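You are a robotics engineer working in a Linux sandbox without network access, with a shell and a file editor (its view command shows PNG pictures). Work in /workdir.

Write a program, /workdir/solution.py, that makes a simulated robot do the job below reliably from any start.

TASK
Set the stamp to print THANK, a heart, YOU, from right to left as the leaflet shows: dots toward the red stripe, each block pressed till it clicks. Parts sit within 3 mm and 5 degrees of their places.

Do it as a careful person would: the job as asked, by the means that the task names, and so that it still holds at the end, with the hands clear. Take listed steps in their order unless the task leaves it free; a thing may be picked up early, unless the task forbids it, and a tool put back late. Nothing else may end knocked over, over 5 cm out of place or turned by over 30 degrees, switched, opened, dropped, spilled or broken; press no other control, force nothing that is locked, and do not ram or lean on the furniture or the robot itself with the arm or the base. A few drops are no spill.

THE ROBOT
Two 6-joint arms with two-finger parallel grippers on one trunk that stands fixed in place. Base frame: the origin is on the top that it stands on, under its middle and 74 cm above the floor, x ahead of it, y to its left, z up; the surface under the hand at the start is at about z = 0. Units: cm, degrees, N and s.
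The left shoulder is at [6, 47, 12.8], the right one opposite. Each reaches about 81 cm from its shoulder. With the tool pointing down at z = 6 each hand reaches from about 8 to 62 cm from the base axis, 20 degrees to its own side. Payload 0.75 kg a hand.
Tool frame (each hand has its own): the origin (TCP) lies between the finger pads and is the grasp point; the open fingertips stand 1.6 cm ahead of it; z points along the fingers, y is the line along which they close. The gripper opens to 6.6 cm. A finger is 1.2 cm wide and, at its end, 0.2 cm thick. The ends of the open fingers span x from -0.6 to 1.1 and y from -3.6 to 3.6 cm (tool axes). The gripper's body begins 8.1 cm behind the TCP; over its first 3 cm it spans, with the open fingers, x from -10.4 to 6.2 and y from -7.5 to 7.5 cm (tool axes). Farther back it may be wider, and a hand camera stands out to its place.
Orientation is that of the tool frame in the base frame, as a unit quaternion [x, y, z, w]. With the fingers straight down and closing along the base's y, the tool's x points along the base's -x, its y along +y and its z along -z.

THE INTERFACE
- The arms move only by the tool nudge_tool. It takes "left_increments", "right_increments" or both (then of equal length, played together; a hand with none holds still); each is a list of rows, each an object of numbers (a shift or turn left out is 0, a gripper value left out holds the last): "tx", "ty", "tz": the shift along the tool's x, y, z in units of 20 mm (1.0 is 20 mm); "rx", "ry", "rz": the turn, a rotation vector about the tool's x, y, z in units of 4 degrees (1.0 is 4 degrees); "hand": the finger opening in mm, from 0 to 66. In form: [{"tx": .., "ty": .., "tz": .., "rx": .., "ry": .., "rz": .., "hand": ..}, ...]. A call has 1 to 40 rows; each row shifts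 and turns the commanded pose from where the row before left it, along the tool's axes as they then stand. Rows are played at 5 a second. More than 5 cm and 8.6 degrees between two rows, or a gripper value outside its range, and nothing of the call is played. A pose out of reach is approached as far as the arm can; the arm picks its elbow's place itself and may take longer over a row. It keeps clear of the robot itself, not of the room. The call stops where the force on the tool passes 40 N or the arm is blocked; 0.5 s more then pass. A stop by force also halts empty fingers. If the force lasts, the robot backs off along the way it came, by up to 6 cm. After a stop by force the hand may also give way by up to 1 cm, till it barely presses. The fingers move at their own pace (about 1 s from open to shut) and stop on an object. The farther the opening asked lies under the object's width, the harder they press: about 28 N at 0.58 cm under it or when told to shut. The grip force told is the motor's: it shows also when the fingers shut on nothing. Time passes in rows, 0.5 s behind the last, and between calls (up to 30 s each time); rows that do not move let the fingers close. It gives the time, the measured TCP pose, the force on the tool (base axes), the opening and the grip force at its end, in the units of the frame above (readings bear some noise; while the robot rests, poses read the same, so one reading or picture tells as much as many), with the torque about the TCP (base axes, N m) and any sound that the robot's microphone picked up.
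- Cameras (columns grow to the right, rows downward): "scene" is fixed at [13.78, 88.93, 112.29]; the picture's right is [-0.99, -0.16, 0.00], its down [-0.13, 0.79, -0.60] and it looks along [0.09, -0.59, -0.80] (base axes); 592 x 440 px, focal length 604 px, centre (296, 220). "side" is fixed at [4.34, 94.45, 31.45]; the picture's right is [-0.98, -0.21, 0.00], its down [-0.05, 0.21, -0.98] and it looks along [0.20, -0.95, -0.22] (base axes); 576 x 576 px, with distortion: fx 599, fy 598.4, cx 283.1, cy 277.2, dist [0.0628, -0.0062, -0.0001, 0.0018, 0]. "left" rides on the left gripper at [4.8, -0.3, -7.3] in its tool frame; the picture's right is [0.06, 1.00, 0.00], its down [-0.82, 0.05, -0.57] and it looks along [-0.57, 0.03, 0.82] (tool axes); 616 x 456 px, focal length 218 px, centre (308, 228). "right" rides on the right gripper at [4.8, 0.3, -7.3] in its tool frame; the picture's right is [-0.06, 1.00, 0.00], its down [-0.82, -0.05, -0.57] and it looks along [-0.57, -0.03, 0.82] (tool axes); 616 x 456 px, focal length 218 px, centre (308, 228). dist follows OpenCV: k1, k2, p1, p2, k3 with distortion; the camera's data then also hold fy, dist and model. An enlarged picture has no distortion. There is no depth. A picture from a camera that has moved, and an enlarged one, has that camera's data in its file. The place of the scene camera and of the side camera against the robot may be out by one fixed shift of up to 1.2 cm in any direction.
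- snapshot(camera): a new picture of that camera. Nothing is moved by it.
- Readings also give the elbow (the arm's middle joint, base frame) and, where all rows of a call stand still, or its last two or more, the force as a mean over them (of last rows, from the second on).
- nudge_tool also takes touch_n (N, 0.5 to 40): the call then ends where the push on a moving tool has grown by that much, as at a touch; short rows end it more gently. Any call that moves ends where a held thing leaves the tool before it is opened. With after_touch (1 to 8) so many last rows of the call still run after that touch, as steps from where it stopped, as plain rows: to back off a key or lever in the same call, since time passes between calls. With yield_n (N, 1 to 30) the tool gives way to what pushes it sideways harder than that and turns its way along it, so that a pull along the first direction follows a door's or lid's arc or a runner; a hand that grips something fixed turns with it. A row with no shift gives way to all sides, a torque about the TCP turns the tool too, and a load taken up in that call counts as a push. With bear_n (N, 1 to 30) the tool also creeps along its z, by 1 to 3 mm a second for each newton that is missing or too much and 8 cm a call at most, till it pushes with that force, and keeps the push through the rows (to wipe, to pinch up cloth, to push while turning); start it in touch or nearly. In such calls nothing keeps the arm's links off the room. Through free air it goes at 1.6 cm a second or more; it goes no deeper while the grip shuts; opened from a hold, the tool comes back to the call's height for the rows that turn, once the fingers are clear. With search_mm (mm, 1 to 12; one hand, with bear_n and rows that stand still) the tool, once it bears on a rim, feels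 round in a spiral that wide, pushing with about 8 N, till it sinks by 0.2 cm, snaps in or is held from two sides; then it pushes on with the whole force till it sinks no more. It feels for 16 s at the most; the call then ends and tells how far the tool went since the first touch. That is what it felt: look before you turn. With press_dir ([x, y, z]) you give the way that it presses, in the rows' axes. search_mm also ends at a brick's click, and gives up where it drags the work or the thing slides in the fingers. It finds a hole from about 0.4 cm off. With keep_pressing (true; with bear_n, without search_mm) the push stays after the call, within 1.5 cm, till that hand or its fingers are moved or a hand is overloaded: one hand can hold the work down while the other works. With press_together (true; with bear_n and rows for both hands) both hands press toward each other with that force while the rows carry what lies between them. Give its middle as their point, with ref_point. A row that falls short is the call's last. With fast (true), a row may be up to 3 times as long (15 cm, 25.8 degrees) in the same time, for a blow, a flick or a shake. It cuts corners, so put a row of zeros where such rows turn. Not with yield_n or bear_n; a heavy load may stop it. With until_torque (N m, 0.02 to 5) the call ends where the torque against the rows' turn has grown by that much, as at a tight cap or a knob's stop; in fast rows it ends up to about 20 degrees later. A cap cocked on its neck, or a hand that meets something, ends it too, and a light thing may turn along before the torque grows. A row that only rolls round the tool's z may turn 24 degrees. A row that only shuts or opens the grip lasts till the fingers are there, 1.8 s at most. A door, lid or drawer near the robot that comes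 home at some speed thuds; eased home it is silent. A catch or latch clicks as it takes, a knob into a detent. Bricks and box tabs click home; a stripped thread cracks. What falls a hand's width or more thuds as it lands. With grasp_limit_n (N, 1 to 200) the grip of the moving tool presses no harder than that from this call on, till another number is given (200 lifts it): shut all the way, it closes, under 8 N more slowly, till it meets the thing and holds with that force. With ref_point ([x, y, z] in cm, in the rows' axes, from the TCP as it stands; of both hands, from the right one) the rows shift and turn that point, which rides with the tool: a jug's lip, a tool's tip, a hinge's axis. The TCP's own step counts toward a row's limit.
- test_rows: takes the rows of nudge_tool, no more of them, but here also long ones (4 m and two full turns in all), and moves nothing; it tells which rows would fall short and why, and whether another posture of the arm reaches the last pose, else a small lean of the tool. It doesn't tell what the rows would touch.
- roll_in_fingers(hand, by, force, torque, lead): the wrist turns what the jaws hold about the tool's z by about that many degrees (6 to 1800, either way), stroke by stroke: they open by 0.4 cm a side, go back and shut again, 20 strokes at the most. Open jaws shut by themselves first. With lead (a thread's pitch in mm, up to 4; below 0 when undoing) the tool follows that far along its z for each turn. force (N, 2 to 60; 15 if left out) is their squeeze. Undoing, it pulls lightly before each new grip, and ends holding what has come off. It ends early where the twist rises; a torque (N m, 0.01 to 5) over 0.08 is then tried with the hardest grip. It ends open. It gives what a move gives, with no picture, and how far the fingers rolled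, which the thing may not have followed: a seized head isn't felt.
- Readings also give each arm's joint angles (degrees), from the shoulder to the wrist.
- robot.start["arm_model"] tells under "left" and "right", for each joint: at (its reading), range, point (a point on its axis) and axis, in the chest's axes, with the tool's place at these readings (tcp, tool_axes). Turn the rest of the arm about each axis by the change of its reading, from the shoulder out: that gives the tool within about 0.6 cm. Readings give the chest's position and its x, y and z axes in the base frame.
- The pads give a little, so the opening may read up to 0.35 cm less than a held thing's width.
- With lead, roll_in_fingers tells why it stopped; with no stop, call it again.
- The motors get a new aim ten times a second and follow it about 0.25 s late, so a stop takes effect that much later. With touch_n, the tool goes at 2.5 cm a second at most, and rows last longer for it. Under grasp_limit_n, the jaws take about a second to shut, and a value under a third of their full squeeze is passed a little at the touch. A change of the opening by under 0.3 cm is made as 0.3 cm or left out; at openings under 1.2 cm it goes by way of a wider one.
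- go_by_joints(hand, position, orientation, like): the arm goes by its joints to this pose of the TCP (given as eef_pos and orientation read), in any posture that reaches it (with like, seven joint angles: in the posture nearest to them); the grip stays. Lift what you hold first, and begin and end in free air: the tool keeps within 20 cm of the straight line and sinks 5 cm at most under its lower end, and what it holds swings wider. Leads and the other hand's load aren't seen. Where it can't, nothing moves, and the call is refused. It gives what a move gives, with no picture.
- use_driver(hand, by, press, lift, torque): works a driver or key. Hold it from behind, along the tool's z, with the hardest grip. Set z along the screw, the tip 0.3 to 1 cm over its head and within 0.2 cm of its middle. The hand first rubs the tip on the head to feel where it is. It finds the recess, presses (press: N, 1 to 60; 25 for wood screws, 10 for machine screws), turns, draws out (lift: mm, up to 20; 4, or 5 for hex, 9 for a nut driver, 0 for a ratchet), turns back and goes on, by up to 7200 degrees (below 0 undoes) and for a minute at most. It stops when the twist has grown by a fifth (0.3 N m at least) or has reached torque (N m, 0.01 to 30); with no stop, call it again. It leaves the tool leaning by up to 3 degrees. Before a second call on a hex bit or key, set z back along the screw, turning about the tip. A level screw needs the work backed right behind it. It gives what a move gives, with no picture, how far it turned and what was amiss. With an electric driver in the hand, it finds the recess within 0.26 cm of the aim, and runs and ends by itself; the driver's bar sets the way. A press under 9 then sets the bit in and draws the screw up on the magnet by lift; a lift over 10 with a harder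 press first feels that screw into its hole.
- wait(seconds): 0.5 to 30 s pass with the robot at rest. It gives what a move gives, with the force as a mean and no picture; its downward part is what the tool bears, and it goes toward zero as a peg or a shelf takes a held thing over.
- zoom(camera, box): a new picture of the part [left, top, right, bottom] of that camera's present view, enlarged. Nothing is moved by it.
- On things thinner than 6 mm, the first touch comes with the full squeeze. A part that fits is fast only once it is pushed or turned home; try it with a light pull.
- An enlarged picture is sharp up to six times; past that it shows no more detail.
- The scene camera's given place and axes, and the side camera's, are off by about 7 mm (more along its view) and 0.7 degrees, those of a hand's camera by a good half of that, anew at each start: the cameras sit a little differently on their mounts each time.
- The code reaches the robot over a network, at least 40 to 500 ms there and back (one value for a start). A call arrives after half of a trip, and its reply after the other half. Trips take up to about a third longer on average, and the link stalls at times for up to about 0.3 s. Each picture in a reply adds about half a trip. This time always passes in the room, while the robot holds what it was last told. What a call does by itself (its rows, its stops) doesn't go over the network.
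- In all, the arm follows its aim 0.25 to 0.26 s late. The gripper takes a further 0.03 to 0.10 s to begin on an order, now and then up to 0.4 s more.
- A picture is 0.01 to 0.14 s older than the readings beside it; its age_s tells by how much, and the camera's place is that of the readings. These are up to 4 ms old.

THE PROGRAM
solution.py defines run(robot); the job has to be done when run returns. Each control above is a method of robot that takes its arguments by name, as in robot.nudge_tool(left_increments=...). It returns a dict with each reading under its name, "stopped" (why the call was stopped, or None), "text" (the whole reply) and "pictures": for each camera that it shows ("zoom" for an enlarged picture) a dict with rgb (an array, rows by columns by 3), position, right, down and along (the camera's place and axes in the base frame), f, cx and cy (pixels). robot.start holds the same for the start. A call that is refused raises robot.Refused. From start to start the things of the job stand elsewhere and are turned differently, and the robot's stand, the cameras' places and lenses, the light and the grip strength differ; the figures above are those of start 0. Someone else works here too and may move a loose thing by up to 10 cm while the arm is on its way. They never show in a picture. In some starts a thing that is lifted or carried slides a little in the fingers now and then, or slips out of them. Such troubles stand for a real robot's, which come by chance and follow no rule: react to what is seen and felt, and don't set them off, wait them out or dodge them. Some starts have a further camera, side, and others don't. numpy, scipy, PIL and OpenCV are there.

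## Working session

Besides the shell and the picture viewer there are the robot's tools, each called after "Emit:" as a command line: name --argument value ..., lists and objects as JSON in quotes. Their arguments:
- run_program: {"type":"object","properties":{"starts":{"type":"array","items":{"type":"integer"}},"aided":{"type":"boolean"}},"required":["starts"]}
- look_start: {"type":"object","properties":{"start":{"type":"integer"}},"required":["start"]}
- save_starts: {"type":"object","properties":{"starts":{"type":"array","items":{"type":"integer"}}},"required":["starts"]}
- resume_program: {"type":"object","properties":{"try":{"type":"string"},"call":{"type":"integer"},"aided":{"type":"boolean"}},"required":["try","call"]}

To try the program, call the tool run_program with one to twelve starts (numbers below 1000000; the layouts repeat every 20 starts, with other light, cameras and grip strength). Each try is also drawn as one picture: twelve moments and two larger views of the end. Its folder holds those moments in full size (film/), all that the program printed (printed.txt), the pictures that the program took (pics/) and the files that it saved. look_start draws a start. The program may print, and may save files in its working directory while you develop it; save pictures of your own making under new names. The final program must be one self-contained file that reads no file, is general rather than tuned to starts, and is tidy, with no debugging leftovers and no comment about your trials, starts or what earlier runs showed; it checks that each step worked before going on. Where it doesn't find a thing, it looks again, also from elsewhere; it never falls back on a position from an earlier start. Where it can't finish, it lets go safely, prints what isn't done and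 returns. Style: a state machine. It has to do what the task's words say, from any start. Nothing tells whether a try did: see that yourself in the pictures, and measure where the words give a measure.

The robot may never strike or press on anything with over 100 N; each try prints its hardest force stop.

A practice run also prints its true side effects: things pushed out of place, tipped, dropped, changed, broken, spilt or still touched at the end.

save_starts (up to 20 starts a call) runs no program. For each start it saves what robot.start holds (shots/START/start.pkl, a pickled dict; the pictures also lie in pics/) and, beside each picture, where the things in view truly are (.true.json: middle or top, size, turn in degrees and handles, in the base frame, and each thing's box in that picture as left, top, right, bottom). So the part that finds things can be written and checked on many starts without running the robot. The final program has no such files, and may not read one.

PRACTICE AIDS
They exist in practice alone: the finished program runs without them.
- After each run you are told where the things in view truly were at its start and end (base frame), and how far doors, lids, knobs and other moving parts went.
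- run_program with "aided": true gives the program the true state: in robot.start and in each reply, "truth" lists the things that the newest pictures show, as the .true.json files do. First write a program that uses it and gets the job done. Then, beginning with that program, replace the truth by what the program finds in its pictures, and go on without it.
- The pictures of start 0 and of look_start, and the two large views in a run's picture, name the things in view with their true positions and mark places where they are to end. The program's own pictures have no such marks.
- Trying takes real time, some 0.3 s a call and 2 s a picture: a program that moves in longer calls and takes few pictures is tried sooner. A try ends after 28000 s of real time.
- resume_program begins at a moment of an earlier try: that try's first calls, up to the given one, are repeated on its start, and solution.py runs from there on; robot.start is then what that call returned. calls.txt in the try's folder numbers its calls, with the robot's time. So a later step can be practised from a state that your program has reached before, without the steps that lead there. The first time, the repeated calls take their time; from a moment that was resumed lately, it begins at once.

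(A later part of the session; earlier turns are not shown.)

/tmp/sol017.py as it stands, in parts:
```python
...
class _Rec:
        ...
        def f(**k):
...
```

Emit:
run_program --starts '[130,131,132,133,134,135,136,137,138,139,140,141]'

```text
start 130: the program ran to its end; ended at 1359 s after 1022 calls; force stops 0; side effects: none; picture: runs/034_start130/film.png
truly, at the start (base frame, cm): letter a block middle [41.7, 33.5, 1.7], turned 138.0 degrees; heart type block middle [36.6, 21.2, 1.7], turned 82.0 degrees; letter k block middle [25.5, 41.0, 0.9], turned -71.0 degrees; letter n block middle [28.4, 19.1, 1.7], turned 29.0 degrees; letter h block middle [35.0, -12.9, 1.7], turned -147.0 degrees; letter o block middle [32.1, -22.1, 1.7], turned -162.0 degrees; letter t block middle [37.7, -24.6, 1.7], turned 36.0 degrees; letter u block middle [15.8, -14.7, 0.9], turned -86.0 degrees; letter y block middle [20.2, -24.8, 1.7], turned -180.0 degrees; letter e block middle [32.5, 25.5, 2.3], turned -90.0 degrees; letter v block middle [25.0, -19.5, 2.3], turned -90.0 degrees; letter l block middle [25.0, 25.5, 2.3], turned -90.0 degrees; brown type holder middle [28.0, 3.0, 1.9], turned -90.0 degrees; blue project board middle [36.5, 3.0, 0.4], turned -90.0 degrees; stamp leaflet middle [65.2, 6.1, 13.3], turned -92.0 degrees
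truly, at the end (base frame, cm): letter a block middle [28.1, -1.4, 3.5], turned -90.0 degrees; heart type block middle [28.1, 5.2, 3.5], turned -90.0 degrees; letter k block middle [28.1, 3.0, 3.5], turned -90.0 degrees; letter n block middle [28.1, 0.8, 3.5], turned -90.0 degrees; letter h block middle [28.1, -3.6, 3.5], turned -90.0 degrees; letter o block middle [28.2, 9.6, 3.5], turned -90.0 degrees; letter t block middle [28.1, -5.8, 3.5], turned -90.0 degrees; letter u block middle [28.2, 11.8, 3.5], turned -90.0 degrees; letter y block middle [28.2, 7.4, 3.5], turned -90.0 degrees; letter e block middle [32.5, 25.5, 2.3], turned -90.0 degrees; letter l block middle [25.0, 25.5, 2.3], turned -90.0 degrees; letter v block middle [25.0, -19.5, 2.3], turned -90.0 degrees
All nine blocks are set and have clicked.

start 131: the program ran to its end; ended at 1351 s after 984 calls; force stops 0; side effects: none; picture: runs/034_start131/film.png
truly, at the start (base frame, cm): letter a block middle [35.3, 29.6, 1.7], turned -73.0 degrees; heart type block middle [35.5, 17.2, 1.7], turned 68.0 degrees; letter k block middle [20.3, 30.2, 1.7], turned 167.0 degrees; letter n block middle [20.5, 14.9, 1.7], turned -168.0 degrees; letter h block middle [34.2, -12.3, 1.7], turned -102.0 degrees; letter o block middle [32.5, -19.5, 2.3], turned -90.0 degrees; letter t block middle [32.5, -24.7, 2.3], turned -90.0 degrees; letter u block middle [18.2, -7.2, 0.9], turned -120.0 degrees; letter y block middle [21.5, -25.2, 1.7], turned 112.0 degrees; letter e block middle [32.5, 25.5, 2.3], turned -90.0 degrees; letter l block middle [25.0, 25.5, 2.3], turned -90.0 degrees; letter v block middle [25.0, -19.5, 2.3], turned -90.0 degrees; brown type holder middle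 [28.0, 3.0, 1.9], turned -90.0 degrees; blue project board middle [36.5, 3.0, 0.4], turned -90.0 degrees; stamp leaflet middle [66.9, 0.1, 13.3], turned -86.0 degrees
truly, at the end (base frame, cm): letter a block middle [28.1, -1.7, 3.5], turned -90.0 degrees; heart type block middle [28.1, 4.9, 3.5], turned -90.0 degrees; letter k block middle [28.1, 2.7, 3.5], turned -90.0 degrees; letter n block middle [28.1, 0.5, 3.5], turned -90.0 degrees; letter h block middle [28.1, -3.9, 3.5], turned -90.0 degrees; letter o block middle [28.2, 9.3, 3.5], turned -90.0 degrees; letter t block middle [28.1, -6.1, 3.5], turned -90.0 degrees; letter u block middle [28.2, 11.5, 3.5], turned -90.0 degrees; letter y block middle [28.1, 7.1, 3.5], turned -90.0 degrees; letter e block middle [32.5, 25.5, 2.3], turned -90.0 degrees; letter l block middle [25.0, 25.5, 2.3], turned -90.0 degrees; letter v block middle [25.0, -19.5, 2.3], turned -90.0 degrees; brown type holder middle [28.1, 2.7, 1.9], turned -90.0 degrees
All nine blocks are set and have clicked.

start 132: the program ran to its end; ended at 1476 s after 1085 calls; force stops 0; side effects: none; picture: runs/034_start132/film.png
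truly, at the start (base frame, cm): letter a block middle [27.5, 25.7, 2.3], turned -90.0 degrees; heart type block middle [32.1, 7.8, 1.7], turned -164.0 degrees; letter k block middle [23.1, 29.0, 1.7], turned 148.0 degrees; letter n block middle [15.4, 8.8, 1.7], turned -176.0 degrees; letter h block middle [32.5, -17.6, 1.7], turned 161.0 degrees; letter o block middle [27.8, -22.1, 1.7], turned 59.0 degrees; letter t block middle [29.7, -28.9, 1.7], turned -79.0 degrees; letter u block middle [13.4, -19.5, 0.9], turned 172.0 degrees; letter y block middle [16.0, -26.9, 1.7], turned 155.0 degrees; letter e block middle [27.5, 20.5, 2.3], turned -90.0 degrees; blue project board middle [31.5, -2.0, 0.4], turned -90.0 degrees; brown type holder middle [23.0, -2.0, 1.9], turned -90.0 degrees; letter l block middle [20.0, 20.5, 2.3], turned -90.0 degrees; letter v block middle [20.0, -24.5, 2.3], turned -90.0 degrees; stamp leaflet middle [61.0, -5.4, 13.3], turned -88.0 degrees
truly, at the end (base frame, cm): letter a block middle [23.2, -6.6, 3.5], turned -90.0 degrees; heart type block middle [23.2, 0.0, 3.5], turned -90.0 degrees; letter k block middle [23.2, -2.2, 3.5], turned -90.0 degrees; letter n block middle [23.2, -4.4, 3.5], turned -90.0 degrees; letter h block middle [23.2, -8.8, 3.5], turned -90.0 degrees; letter o block middle [23.2, 4.4, 3.5], turned -90.0 degrees; letter t block middle [23.2, -11.0, 3.5], turned -90.0 degrees; letter u block middle [23.2, 6.6, 3.5], turned -90.0 degrees; letter y block middle [23.2, 2.2, 3.5], turned -90.0 degrees; letter v block middle [20.0, -24.5, 2.3], turned -90.0 degrees; letter e block middle [27.5, 20.5, 2.3], turned -90.0 degrees; letter l block middle [20.0, 20.5, 2.3], turned -90.0 degrees
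All nine blocks are set and have clicked.

start 133: the program ran to its end; ended at 1439 s after 1015 calls; force stops 0; side effects: none; picture: runs/034_start133/film.png
truly, at the start (base frame, cm): letter a block middle [32.5, 30.7, 2.3], turned -90.0 degrees; heart type block middle [37.0, 14.0, 1.7], turned 143.0 degrees; letter k block middle [20.1, 29.8, 1.7], turned 164.0 degrees; letter n block middle [20.3, 11.2, 1.7], turned -166.0 degrees; letter h block middle [37.5, -14.8, 1.7], turned 1.0 degrees; letter o block middle [33.6, -20.2, 1.7], turned 157.0 degrees; letter t block middle [39.4, -31.4, 1.7], turned 129.0 degrees; letter u block middle [27.7, -12.7, 1.7], turned 41.0 degrees; letter y block middle [24.3, -32.0, 1.7], turned -109.0 degrees; letter v block middle [25.0, -19.5, 2.3], turned -90.0 degrees; brown type holder middle [28.0, 3.0, 1.9], turned -90.0 degrees; letter e block middle [32.5, 25.5, 2.3], turned -90.0 degrees; blue project board middle [36.5, 3.0, 0.4], turned -90.0 degrees; letter l block middle [25.0, 25.5, 2.3], turned -90.0 degrees; stamp leaflet middle [67.5, 1.9, 13.3], turned -91.0 degrees
truly, at the end (base frame, cm): letter a block middle [28.1, -1.6, 3.5], turned -90.0 degrees; heart type block middle [28.1, 5.0, 3.5], turned -90.0 degrees; letter k block middle [28.1, 2.8, 3.5], turned -90.0 degrees; letter n block middle [28.1, 0.6, 3.5], turned -90.0 degrees; letter h block middle [28.1, -3.8, 3.5], turned -90.0 degrees; letter o block middle [28.1, 9.4, 3.5], turned -90.0 degrees; letter t block middle [28.1, -6.0, 3.5], turned -90.0 degrees; letter u block middle [28.1, 11.6, 3.5], turned -90.0 degrees; letter y block middle [28.1, 7.2, 3.5], turned -90.0 degrees; letter e block middle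 [32.5, 25.5, 2.3], turned -90.0 degrees; letter l block middle [25.0, 25.5, 2.3], turned -90.0 degrees; letter v block middle [25.0, -19.5, 2.3], turned -90.0 degrees; brown type holder middle [28.1, 2.8, 1.9], turned -90.0 degrees
All nine blocks are set and have clicked.

start 134: the program ran to its end; ended at 1512 s after 1030 calls; force stops 0; side effects: none; picture: runs/034_start134/film.png
truly, at the start (base frame, cm): letter a block middle [32.7, 29.8, 1.7], turned -89.0 degrees; heart type block middle [36.9, 16.7, 1.7], turned 22.0 degrees; letter k block middle [22.6, 26.1, 1.7], turned -173.0 degrees; letter n block middle [28.7, 14.3, 1.7], turned -124.0 degrees; letter h block middle [32.5, -19.3, 2.3], turned -90.0 degrees; letter o block middle [36.0, -22.9, 1.7], turned -116.0 degrees; letter t block middle [32.6, -35.1, 1.7], turned 129.0 degrees; letter u block middle [17.3, -19.3, 0.9], turned 117.0 degrees; letter y block middle [17.7, -30.2, 0.9], turned 69.0 degrees; brown type holder middle [28.0, -2.0, 1.9], turned -90.0 degrees; blue project board middle [36.5, -2.0, 0.4], turned -90.0 degrees; letter v block middle [25.0, -24.5, 2.3], turned -90.0 degrees; letter e block middle [32.5, 20.5, 2.3], turned -90.0 degrees; letter l block middle [25.0, 20.5, 2.3], turned -90.0 degrees; stamp leaflet middle [66.5, -7.7, 13.3], turned -94.0 degrees
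truly, at the end (base frame, cm): letter a block middle [28.3, -6.3, 3.5], turned -89.0 degrees; heart type block middle [28.3, 0.3, 3.5], turned -90.0 degrees; letter k block middle [28.3, -1.9, 3.5], turned -90.0 degrees; letter n block middle [28.3, -4.1, 3.5], turned -89.0 degrees; letter h block middle [28.3, -8.5, 3.5], turned -90.0 degrees; letter o block middle [28.2, 4.7, 3.5], turned -90.0 degrees; letter t block middle [28.3, -10.7, 3.5], turned -90.0 degrees; letter u block middle [28.2, 6.9, 3.5], turned -90.0 degrees; letter y block middle [28.3, 2.5, 3.5], turned -90.0 degrees; letter v block middle [25.0, -24.5, 2.3], turned -90.0 degrees; letter e block middle [32.5, 20.5, 2.3], turned -90.0 degrees; letter l block middle [25.0, 20.5, 2.3], turned -90.0 degrees
All nine blocks are set and have clicked.

start 135: the program ran to its end; ended at 1391 s after 959 calls; force stops 0; side effects: none; picture: runs/034_start135/film.png
truly, at the start (base frame, cm): letter a block middle [40.5, 30.1, 1.7], turned -102.0 degrees; heart type block middle [32.5, 20.3, 2.3], turned -90.0 degrees; letter k block middle [24.8, 37.4, 1.7], turned -62.0 degrees; letter n block middle [21.1, 20.6, 1.7], turned 138.0 degrees; letter h block middle [35.6, -10.2, 1.7], turned -97.0 degrees; letter o block middle [36.5, -20.4, 1.7], turned 49.0 degrees; letter t block middle [32.5, -24.7, 2.3], turned -90.0 degrees; letter u block middle [18.8, -16.8, 1.3], turned -174.0 degrees; letter y block middle [18.0, -27.6, 0.9], turned 105.0 degrees; letter v block middle [25.0, -19.5, 2.3], turned -90.0 degrees; letter e block middle [32.5, 25.5, 2.3], turned -90.0 degrees; brown type holder middle [28.0, 3.0, 1.9], turned -90.0 degrees; letter l block middle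 [25.0, 25.5, 2.3], turned -90.0 degrees; blue project board middle [36.5, 3.0, 0.4], turned -90.0 degrees; stamp leaflet middle [65.3, 11.4, 13.3], turned -91.0 degrees
truly, at the end (base frame, cm): letter a block middle [28.3, -1.6, 3.5], turned -90.0 degrees; heart type block middle [28.3, 5.0, 3.5], turned -90.0 degrees; letter k block middle [28.3, 2.8, 3.5], turned -90.0 degrees; letter n block middle [28.3, 0.6, 3.5], turned -90.0 degrees; letter h block middle [28.3, -3.8, 3.5], turned -90.0 degrees; letter o block middle [28.2, 9.4, 3.5], turned -90.0 degrees; letter t block middle [28.3, -6.0, 3.5], turned -90.0 degrees; letter u block middle [28.2, 11.6, 3.5], turned -90.0 degrees; letter y block middle [28.3, 7.2, 3.5], turned -90.0 degrees; letter e block middle [32.5, 25.5, 2.3], turned -90.0 degrees; letter l block middle [25.0, 25.5, 2.3], turned -90.0 degrees; letter v block middle [25.0, -19.5, 2.3], turned -90.0 degrees
truly, parts that move: teal box lid flap turns from 90 (shut) to 0 (open) degrees: 0 at the start, 0 to 0 on the way, 0 at the end
All nine blocks are set and have clicked.

start 136: the program ran to its end; ended at 1462 s after 1033 calls; force stops 0; side effects: none; picture: runs/034_start136/film.png
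truly, at the start (base frame, cm): letter a block middle [42.4, 30.8, 1.7], turned -143.0 degrees; heart type block middle [34.6, 15.2, 1.7], turned -144.0 degrees; letter k block middle [23.5, 35.5, 1.7], turned 95.0 degrees; letter n block middle [19.5, 22.8, 1.6], turned -180.0 degrees; letter h block middle [34.1, -7.2, 1.7], turned -57.0 degrees; letter o block middle [34.5, -21.1, 1.7], turned 137.0 degrees; letter t block middle [34.3, -29.3, 1.7], turned -80.0 degrees; letter u block middle [16.0, -13.9, 0.9], turned 99.0 degrees; letter y block middle [23.0, -26.5, 1.7], turned -128.0 degrees; letter v block middle [25.0, -19.5, 2.3], turned -90.0 degrees; brown type holder middle [28.0, 3.0, 1.9], turned -90.0 degrees; blue project board middle [36.5, 3.0, 0.4], turned -90.0 degrees; letter e block middle [32.5, 25.5, 2.3], turned -90.0 degrees; letter l block middle [25.0, 25.5, 2.3], turned -90.0 degrees; stamp leaflet middle [67.7, 3.9, 13.3], turned -88.0 degrees
truly, at the end (base frame, cm): letter a block middle [28.2, -1.5, 3.5], turned -90.0 degrees; heart type block middle [28.2, 5.1, 3.5], turned -90.0 degrees; letter k block middle [28.2, 2.9, 3.5], turned -90.0 degrees; letter n block middle [28.2, 0.7, 3.5], turned -90.0 degrees; letter h block middle [28.2, -3.7, 3.5], turned -90.0 degrees; letter o block middle [28.2, 9.5, 3.5], turned -90.0 degrees; letter t block middle [28.2, -5.9, 3.5], turned -90.0 degrees; letter u block middle [28.2, 11.7, 3.5], turned -90.0 degrees; letter y block middle [28.2, 7.3, 3.5], turned -90.0 degrees; letter e block middle [32.5, 25.5, 2.3], turned -90.0 degrees; letter l block middle [25.0, 25.5, 2.3], turned -90.0 degrees; letter v block middle [25.0, -19.5, 2.3], turned -90.0 degrees
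All nine blocks are set and have clicked.

start 137: the program ran to its end; ended at 1595 s after 1075 calls; force stops 0; side effects: none; picture: runs/034_start137/film.png
truly, at the start (base frame, cm): letter a block middle [32.1, 27.0, 1.7], turned -57.0 degrees; heart type block middle [37.5, 17.9, 1.7], turned 82.0 degrees; letter k block middle [18.4, 30.5, 1.3], turned 180.0 degrees; letter n block middle [20.3, 11.6, 1.7], turned 158.0 degrees; letter h block middle [36.5, -17.6, 1.7], turned -38.0 degrees; letter o block middle [33.0, -29.3, 1.7], turned -108.0 degrees; letter t block middle [35.1, -33.6, 1.7], turned -94.0 degrees; letter u block middle [28.0, -15.8, 1.7], turned -120.0 degrees; letter y block middle [21.0, -31.8, 1.7], turned 152.0 degrees; letter v block middle [25.0, -24.5, 2.3], turned -90.0 degrees; brown type holder middle [28.0, -2.0, 1.9], turned -90.0 degrees; letter l block middle [25.0, 20.5, 2.3], turned -90.0 degrees; letter e block middle [32.5, 20.5, 2.3], turned -90.0 degrees; blue project board middle [36.5, -2.0, 0.4], turned -90.0 degrees; stamp leaflet middle [66.4, -0.2, 13.3], turned -92.0 degrees
truly, at the end (base frame, cm): letter a block middle [28.1, -6.5, 3.5], turned -90.0 degrees; heart type block middle [28.1, 0.1, 3.5], turned -90.0 degrees; letter k block middle [28.1, -2.1, 3.5], turned -90.0 degrees; letter n block middle [28.1, -4.3, 3.5], turned -90.0 degrees; letter h block middle [28.1, -8.7, 3.5], turned -90.0 degrees; letter o block middle [28.1, 4.5, 3.5], turned -90.0 degrees; letter t block middle [28.1, -10.9, 3.5], turned -90.0 degrees; letter u block middle [28.1, 6.7, 3.5], turned -90.0 degrees; letter y block middle [28.1, 2.3, 3.5], turned -90.0 degrees; letter v block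 middle [25.0, -24.5, 2.3], turned -90.0 degrees; letter e block middle [32.5, 20.5, 2.3], turned -90.0 degrees; letter l block middle [25.0, 20.5, 2.3], turned -90.0 degrees
All nine blocks are set and have clicked.

start 138: the program ran to its end; ended at 1392 s after 963 calls; force stops 0; side effects: none; picture: runs/034_start138/film.png
truly, at the start (base frame, cm): letter a block middle [24.7, 29.6, 1.7], turned -156.0 degrees; heart type block middle [22.5, 20.3, 2.3], turned -90.0 degrees; letter k block middle [12.5, 36.3, 1.7], turned 19.0 degrees; letter n block middle [5.6, 21.4, 0.9], turned -60.0 degrees; letter h block middle [24.1, -15.1, 1.7], turned -50.0 degrees; letter o block middle [22.5, -19.5, 2.3], turned -90.0 degrees; letter t block middle [27.7, -25.6, 1.7], turned -43.0 degrees; letter u block middle [15.5, -11.2, 1.7], turned 92.0 degrees; letter y block middle [8.7, -22.6, 0.9], turned -91.0 degrees; letter e block middle [22.5, 25.5, 2.3], turned -90.0 degrees; blue project board middle [26.5, 3.0, 0.4], turned -90.0 degrees; stamp leaflet middle [56.7, 6.6, 13.3], turned -90.0 degrees; letter v block middle [15.0, -19.5, 2.3], turned -90.0 degrees; brown type holder middle [18.0, 3.0, 1.9], turned -90.0 degrees; letter l block middle [15.0, 25.5, 2.3], turned -90.0 degrees
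truly, at the end (base frame, cm): letter a block middle [18.0, -1.7, 3.5], turned -90.0 degrees; heart type block middle [18.0, 4.9, 3.5], turned -90.0 degrees; letter k block middle [18.0, 2.7, 3.5], turned -90.0 degrees; letter n block middle [18.0, 0.5, 3.5], turned -90.0 degrees; letter h block middle [18.0, -3.9, 3.5], turned -90.0 degrees; letter o block middle [18.1, 9.3, 3.5], turned -90.0 degrees; letter t block middle [18.0, -6.1, 3.5], turned -90.0 degrees; letter u block middle [18.1, 11.5, 3.5], turned -90.0 degrees; letter y block middle [18.1, 7.1, 3.5], turned -90.0 degrees; letter e block middle [22.5, 25.5, 2.3], turned -90.0 degrees; letter l block middle [15.0, 25.5, 2.3], turned -90.0 degrees; letter v block middle [15.0, -19.5, 2.3], turned -90.0 degrees
All nine blocks are set and have clicked.

start 139: the program ran to its end; ended at 1595 s after 982 calls; force stops 0; side effects: none; picture: runs/034_start139/film.png
truly, at the start (base frame, cm): letter a block middle [30.1, 27.6, 1.7], turned 148.0 degrees; heart type block middle [24.8, 10.9, 1.7], turned -137.0 degrees; letter k block middle [11.1, 31.2, 1.7], turned -167.0 degrees; letter n block middle [10.4, 21.1, 1.7], turned -174.0 degrees; letter h block middle [25.5, -12.0, 1.7], turned -9.0 degrees; letter o block middle [22.9, -21.1, 1.7], turned -110.0 degrees; letter t block middle [22.5, -24.7, 2.3], turned -90.0 degrees; letter u block middle [7.4, -11.4, 0.9], turned -78.0 degrees; letter y block middle [6.4, -26.7, 0.9], turned 99.0 degrees; letter e block middle [22.5, 25.5, 2.3], turned -90.0 degrees; blue project board middle [26.5, 3.0, 0.4], turned -90.0 degrees; brown type holder middle [18.0, 3.0, 1.9], turned -90.0 degrees; letter l block middle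 [15.0, 25.5, 2.3], turned -90.0 degrees; stamp leaflet middle [55.4, -1.5, 13.3], turned -87.0 degrees; letter v block middle [15.0, -19.5, 2.3], turned -90.0 degrees
truly, at the end (base frame, cm): letter a block middle [18.2, -1.5, 3.5], turned -90.0 degrees; heart type block middle [18.3, 5.1, 3.5], turned -90.0 degrees; letter k block middle [18.2, 2.9, 3.5], turned -90.0 degrees; letter n block middle [18.2, 0.7, 3.5], turned -90.0 degrees; letter h block middle [18.2, -3.7, 3.5], turned -90.0 degrees; letter o block middle [18.3, 9.5, 3.5], turned -90.0 degrees; letter t block middle [18.2, -5.9, 3.5], turned -90.0 degrees; letter u block middle [18.3, 11.7, 3.5], turned -90.0 degrees; letter y block middle [18.3, 7.3, 3.5], turned -90.0 degrees; letter e block middle [22.5, 25.5, 2.3], turned -90.0 degrees; letter l block middle [15.0, 25.5, 2.3], turned -90.0 degrees; letter v block middle [15.0, -19.5, 2.3], turned -90.0 degrees
All nine blocks are set and have clicked.

start 140: the program ran to its end; ended at 1123 s after 818 calls; force stops 0; side effects: none; picture: runs/034_start140/film.png
truly, at the start (base frame, cm): letter a block middle [35.1, 37.9, 1.7], turned 106.0 degrees; heart type block middle [32.5, 25.3, 2.3], turned -90.0 degrees; letter k block middle [20.5, 42.1, 1.7], turned -161.0 degrees; letter n block middle [28.5, 25.0, 1.7], turned -57.0 degrees; letter h block middle [34.0, -5.6, 1.7], turned 142.0 degrees; letter o block middle [32.5, -14.5, 2.3], turned -90.0 degrees; letter t block middle [32.5, -19.7, 2.3], turned -90.0 degrees; letter u block middle [15.6, -3.3, 0.9], turned 14.0 degrees; letter y block middle [15.3, -20.7, 0.9], turned -148.0 degrees; letter v block middle [25.0, -14.5, 2.3], turned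 -90.0 degrees; brown type holder middle [28.0, 8.0, 1.9], turned -90.0 degrees; blue project board middle [36.5, 8.0, 0.4], turned -90.0 degrees; letter e block middle [32.5, 30.5, 2.3], turned -90.0 degrees; letter l block middle [25.0, 30.5, 2.3], turned -90.0 degrees; stamp leaflet middle [66.9, 2.6, 13.3], turned -90.0 degrees
truly, at the end (base frame, cm): letter a block middle [28.2, 3.7, 3.5], turned -90.0 degrees; heart type block middle [28.2, 10.3, 3.5], turned -90.0 degrees; letter k block middle [28.2, 8.1, 3.5], turned -90.0 degrees; letter n block middle [28.2, 5.9, 3.5], turned -90.0 degrees; letter h block middle [28.2, 1.5, 3.5], turned -90.0 degrees; letter o block middle [28.2, 14.7, 3.5], turned -90.0 degrees; letter t block middle [28.2, -0.7, 3.5], turned -90.0 degrees; letter u block middle [28.1, 16.9, 3.5], turned -90.0 degrees; letter y block middle [28.2, 12.5, 3.5], turned -90.0 degrees; letter e block middle [32.5, 30.5, 2.3], turned -90.0 degrees; letter l block middle [25.0, 30.5, 2.3], turned -90.0 degrees; letter v block middle [25.0, -14.5, 2.3], turned -90.0 degrees; brown type holder middle [28.2, 8.1, 1.9], turned -90.0 degrees; blue project board middle [36.5, 8.0, 0.4], turned -90.0 degrees
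All nine blocks are set and have clicked.

start 141: the program ran to its end; ended at 1464 s after 1015 calls; force stops 0; side effects: none; picture: runs/034_start141/film.png
truly, at the start (base frame, cm): letter a block middle [22.5, 30.7, 2.3], turned -90.0 degrees; heart type block middle [22.5, 20.3, 2.3], turned -90.0 degrees; letter k block middle [5.1, 31.3, 0.9], turned -156.0 degrees; letter n block middle [8.0, 20.1, 0.9], turned -158.0 degrees; letter h block middle [25.3, -9.6, 1.7], turned 43.0 degrees; letter o block middle [24.7, -21.2, 1.7], turned -179.0 degrees; letter t block middle [22.8, -30.2, 1.7], turned 115.0 degrees; letter u block middle [6.9, -11.3, 0.9], turned -175.0 degrees; letter y block middle [9.4, -23.2, 1.5], turned -180.0 degrees; letter e block middle [22.5, 25.5, 2.3], turned -90.0 degrees; blue project board middle [26.5, 3.0, 0.4], turned -90.0 degrees; brown type holder middle [18.0, 3.0, 1.9], turned -90.0 degrees; letter l block middle [15.0, 25.5, 2.3], turned -90.0 degrees; letter v block middle [15.0, -19.5, 2.3], turned -90.0 degrees; stamp leaflet middle [55.8, -1.0, 13.3], turned -93.0 degrees
truly, at the end (base frame, cm): letter a block middle [18.1, -1.4, 3.5], turned -89.0 degrees; heart type block middle [18.1, 5.2, 3.5], turned -90.0 degrees; letter k block middle [18.1, 3.0, 3.5], turned -89.0 degrees; letter n block middle [18.1, 0.8, 3.5], turned -90.0 degrees; letter h block middle [18.1, -3.6, 3.5], turned -90.0 degrees; letter o block middle [18.1, 9.6, 3.5], turned -89.0 degrees; letter t block middle [18.2, -5.8, 3.5], turned -90.0 degrees; letter u block middle [18.1, 11.8, 3.5], turned -90.0 degrees; letter y block middle [18.1, 7.4, 3.5], turned -90.0 degrees; letter e block middle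 [22.5, 25.5, 2.3], turned -90.0 degrees; letter l block middle [15.0, 25.5, 2.3], turned -90.0 degrees; letter v block middle [15.0, -19.5, 2.3], turned -90.0 degrees
All nine blocks are set and have clicked.
```

View /workdir/runs/034_start135/film.png

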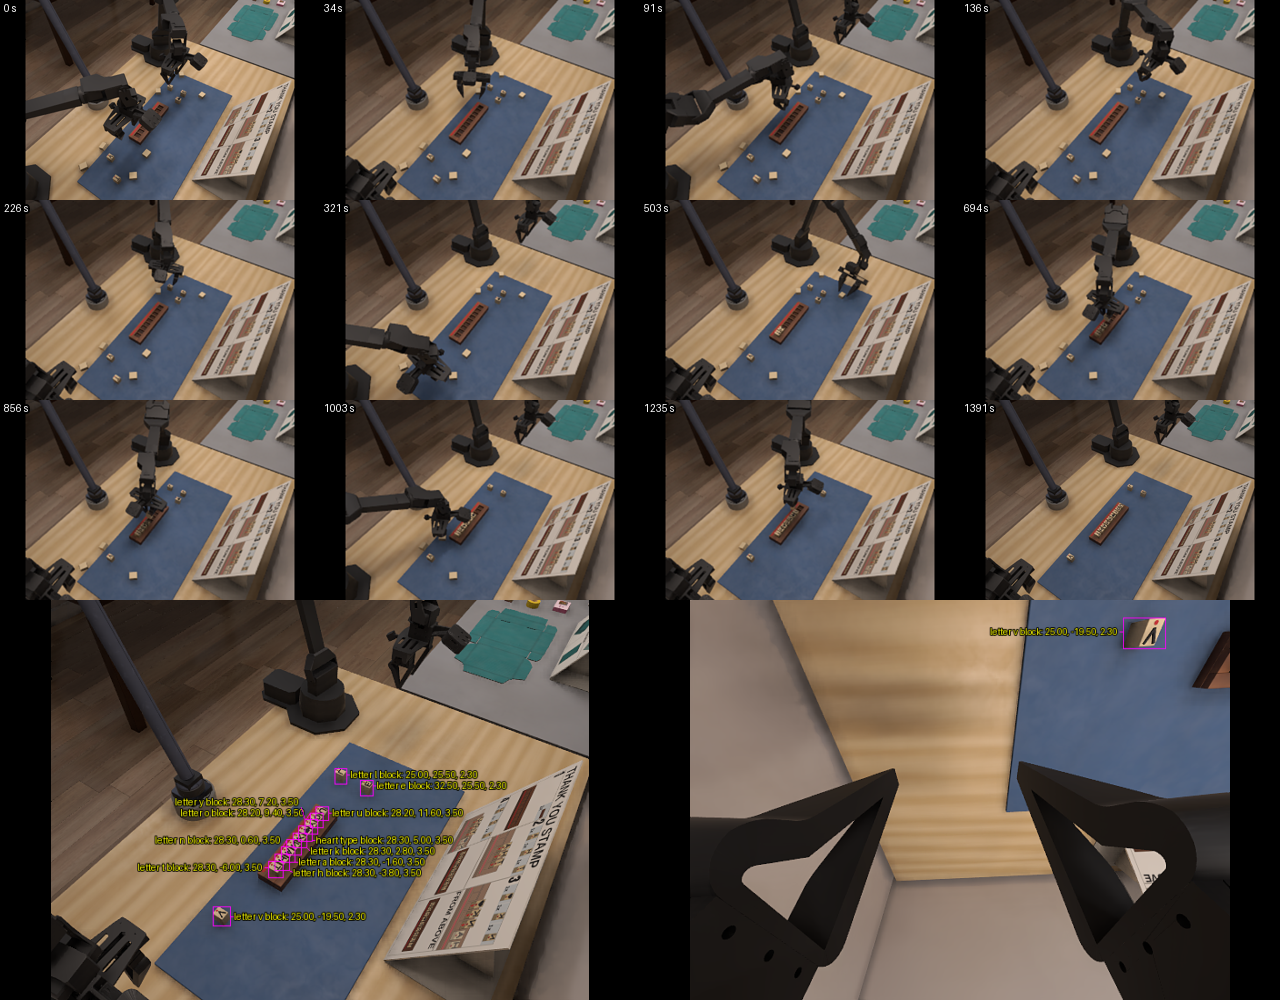

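```bash
cd /workdir && ls runs/034_start141/pics | tail -6 && python3 - <<'E'
import glob,cv2,numpy as np
rows=[]
for s in range(130,142):
    z=sorted(glob.glob(f'/workdir/runs/034_start{s}/pics/*zoom*.png'),key=lambda f:int(f.split('/')[-1].split('_')[0]))[-3:]
    ims=[cv2.resize(cv2.imread(f),(246,182),interpolation=cv2.INTER_AREA) for f in z]
    im=np.hstack(ims); cv2.putText(im,str(s),(4,18),0,.6,(0,255,255),2); rows.append(im)
cv2.imwrite('/tmp/ends.png',np.hstack([np.vstack(rows[:6]),np.vstack(rows[6:])]))
E
```

```text
987_right.json
987_right.png
989_zoom.json
989_zoom.png
997_zoom.json
997_zoom.png
```

View /tmp/ends.png

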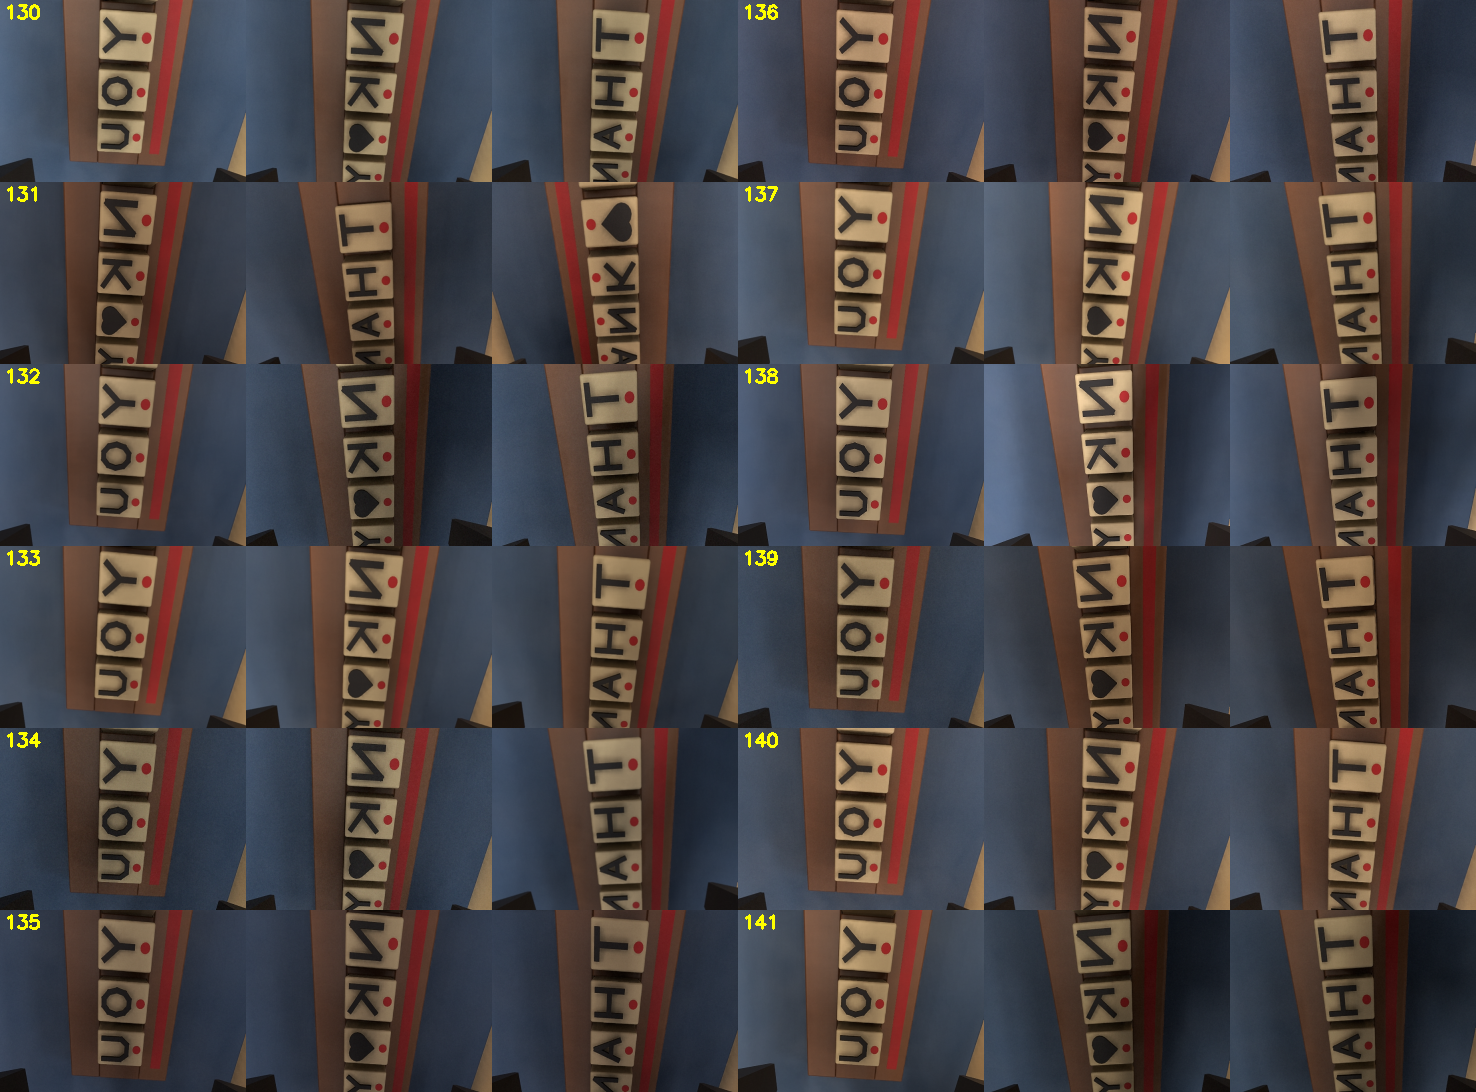

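```bash
cd /workdir && cmp solution.py /tmp/final034.py && echo same
```

```text
same
```

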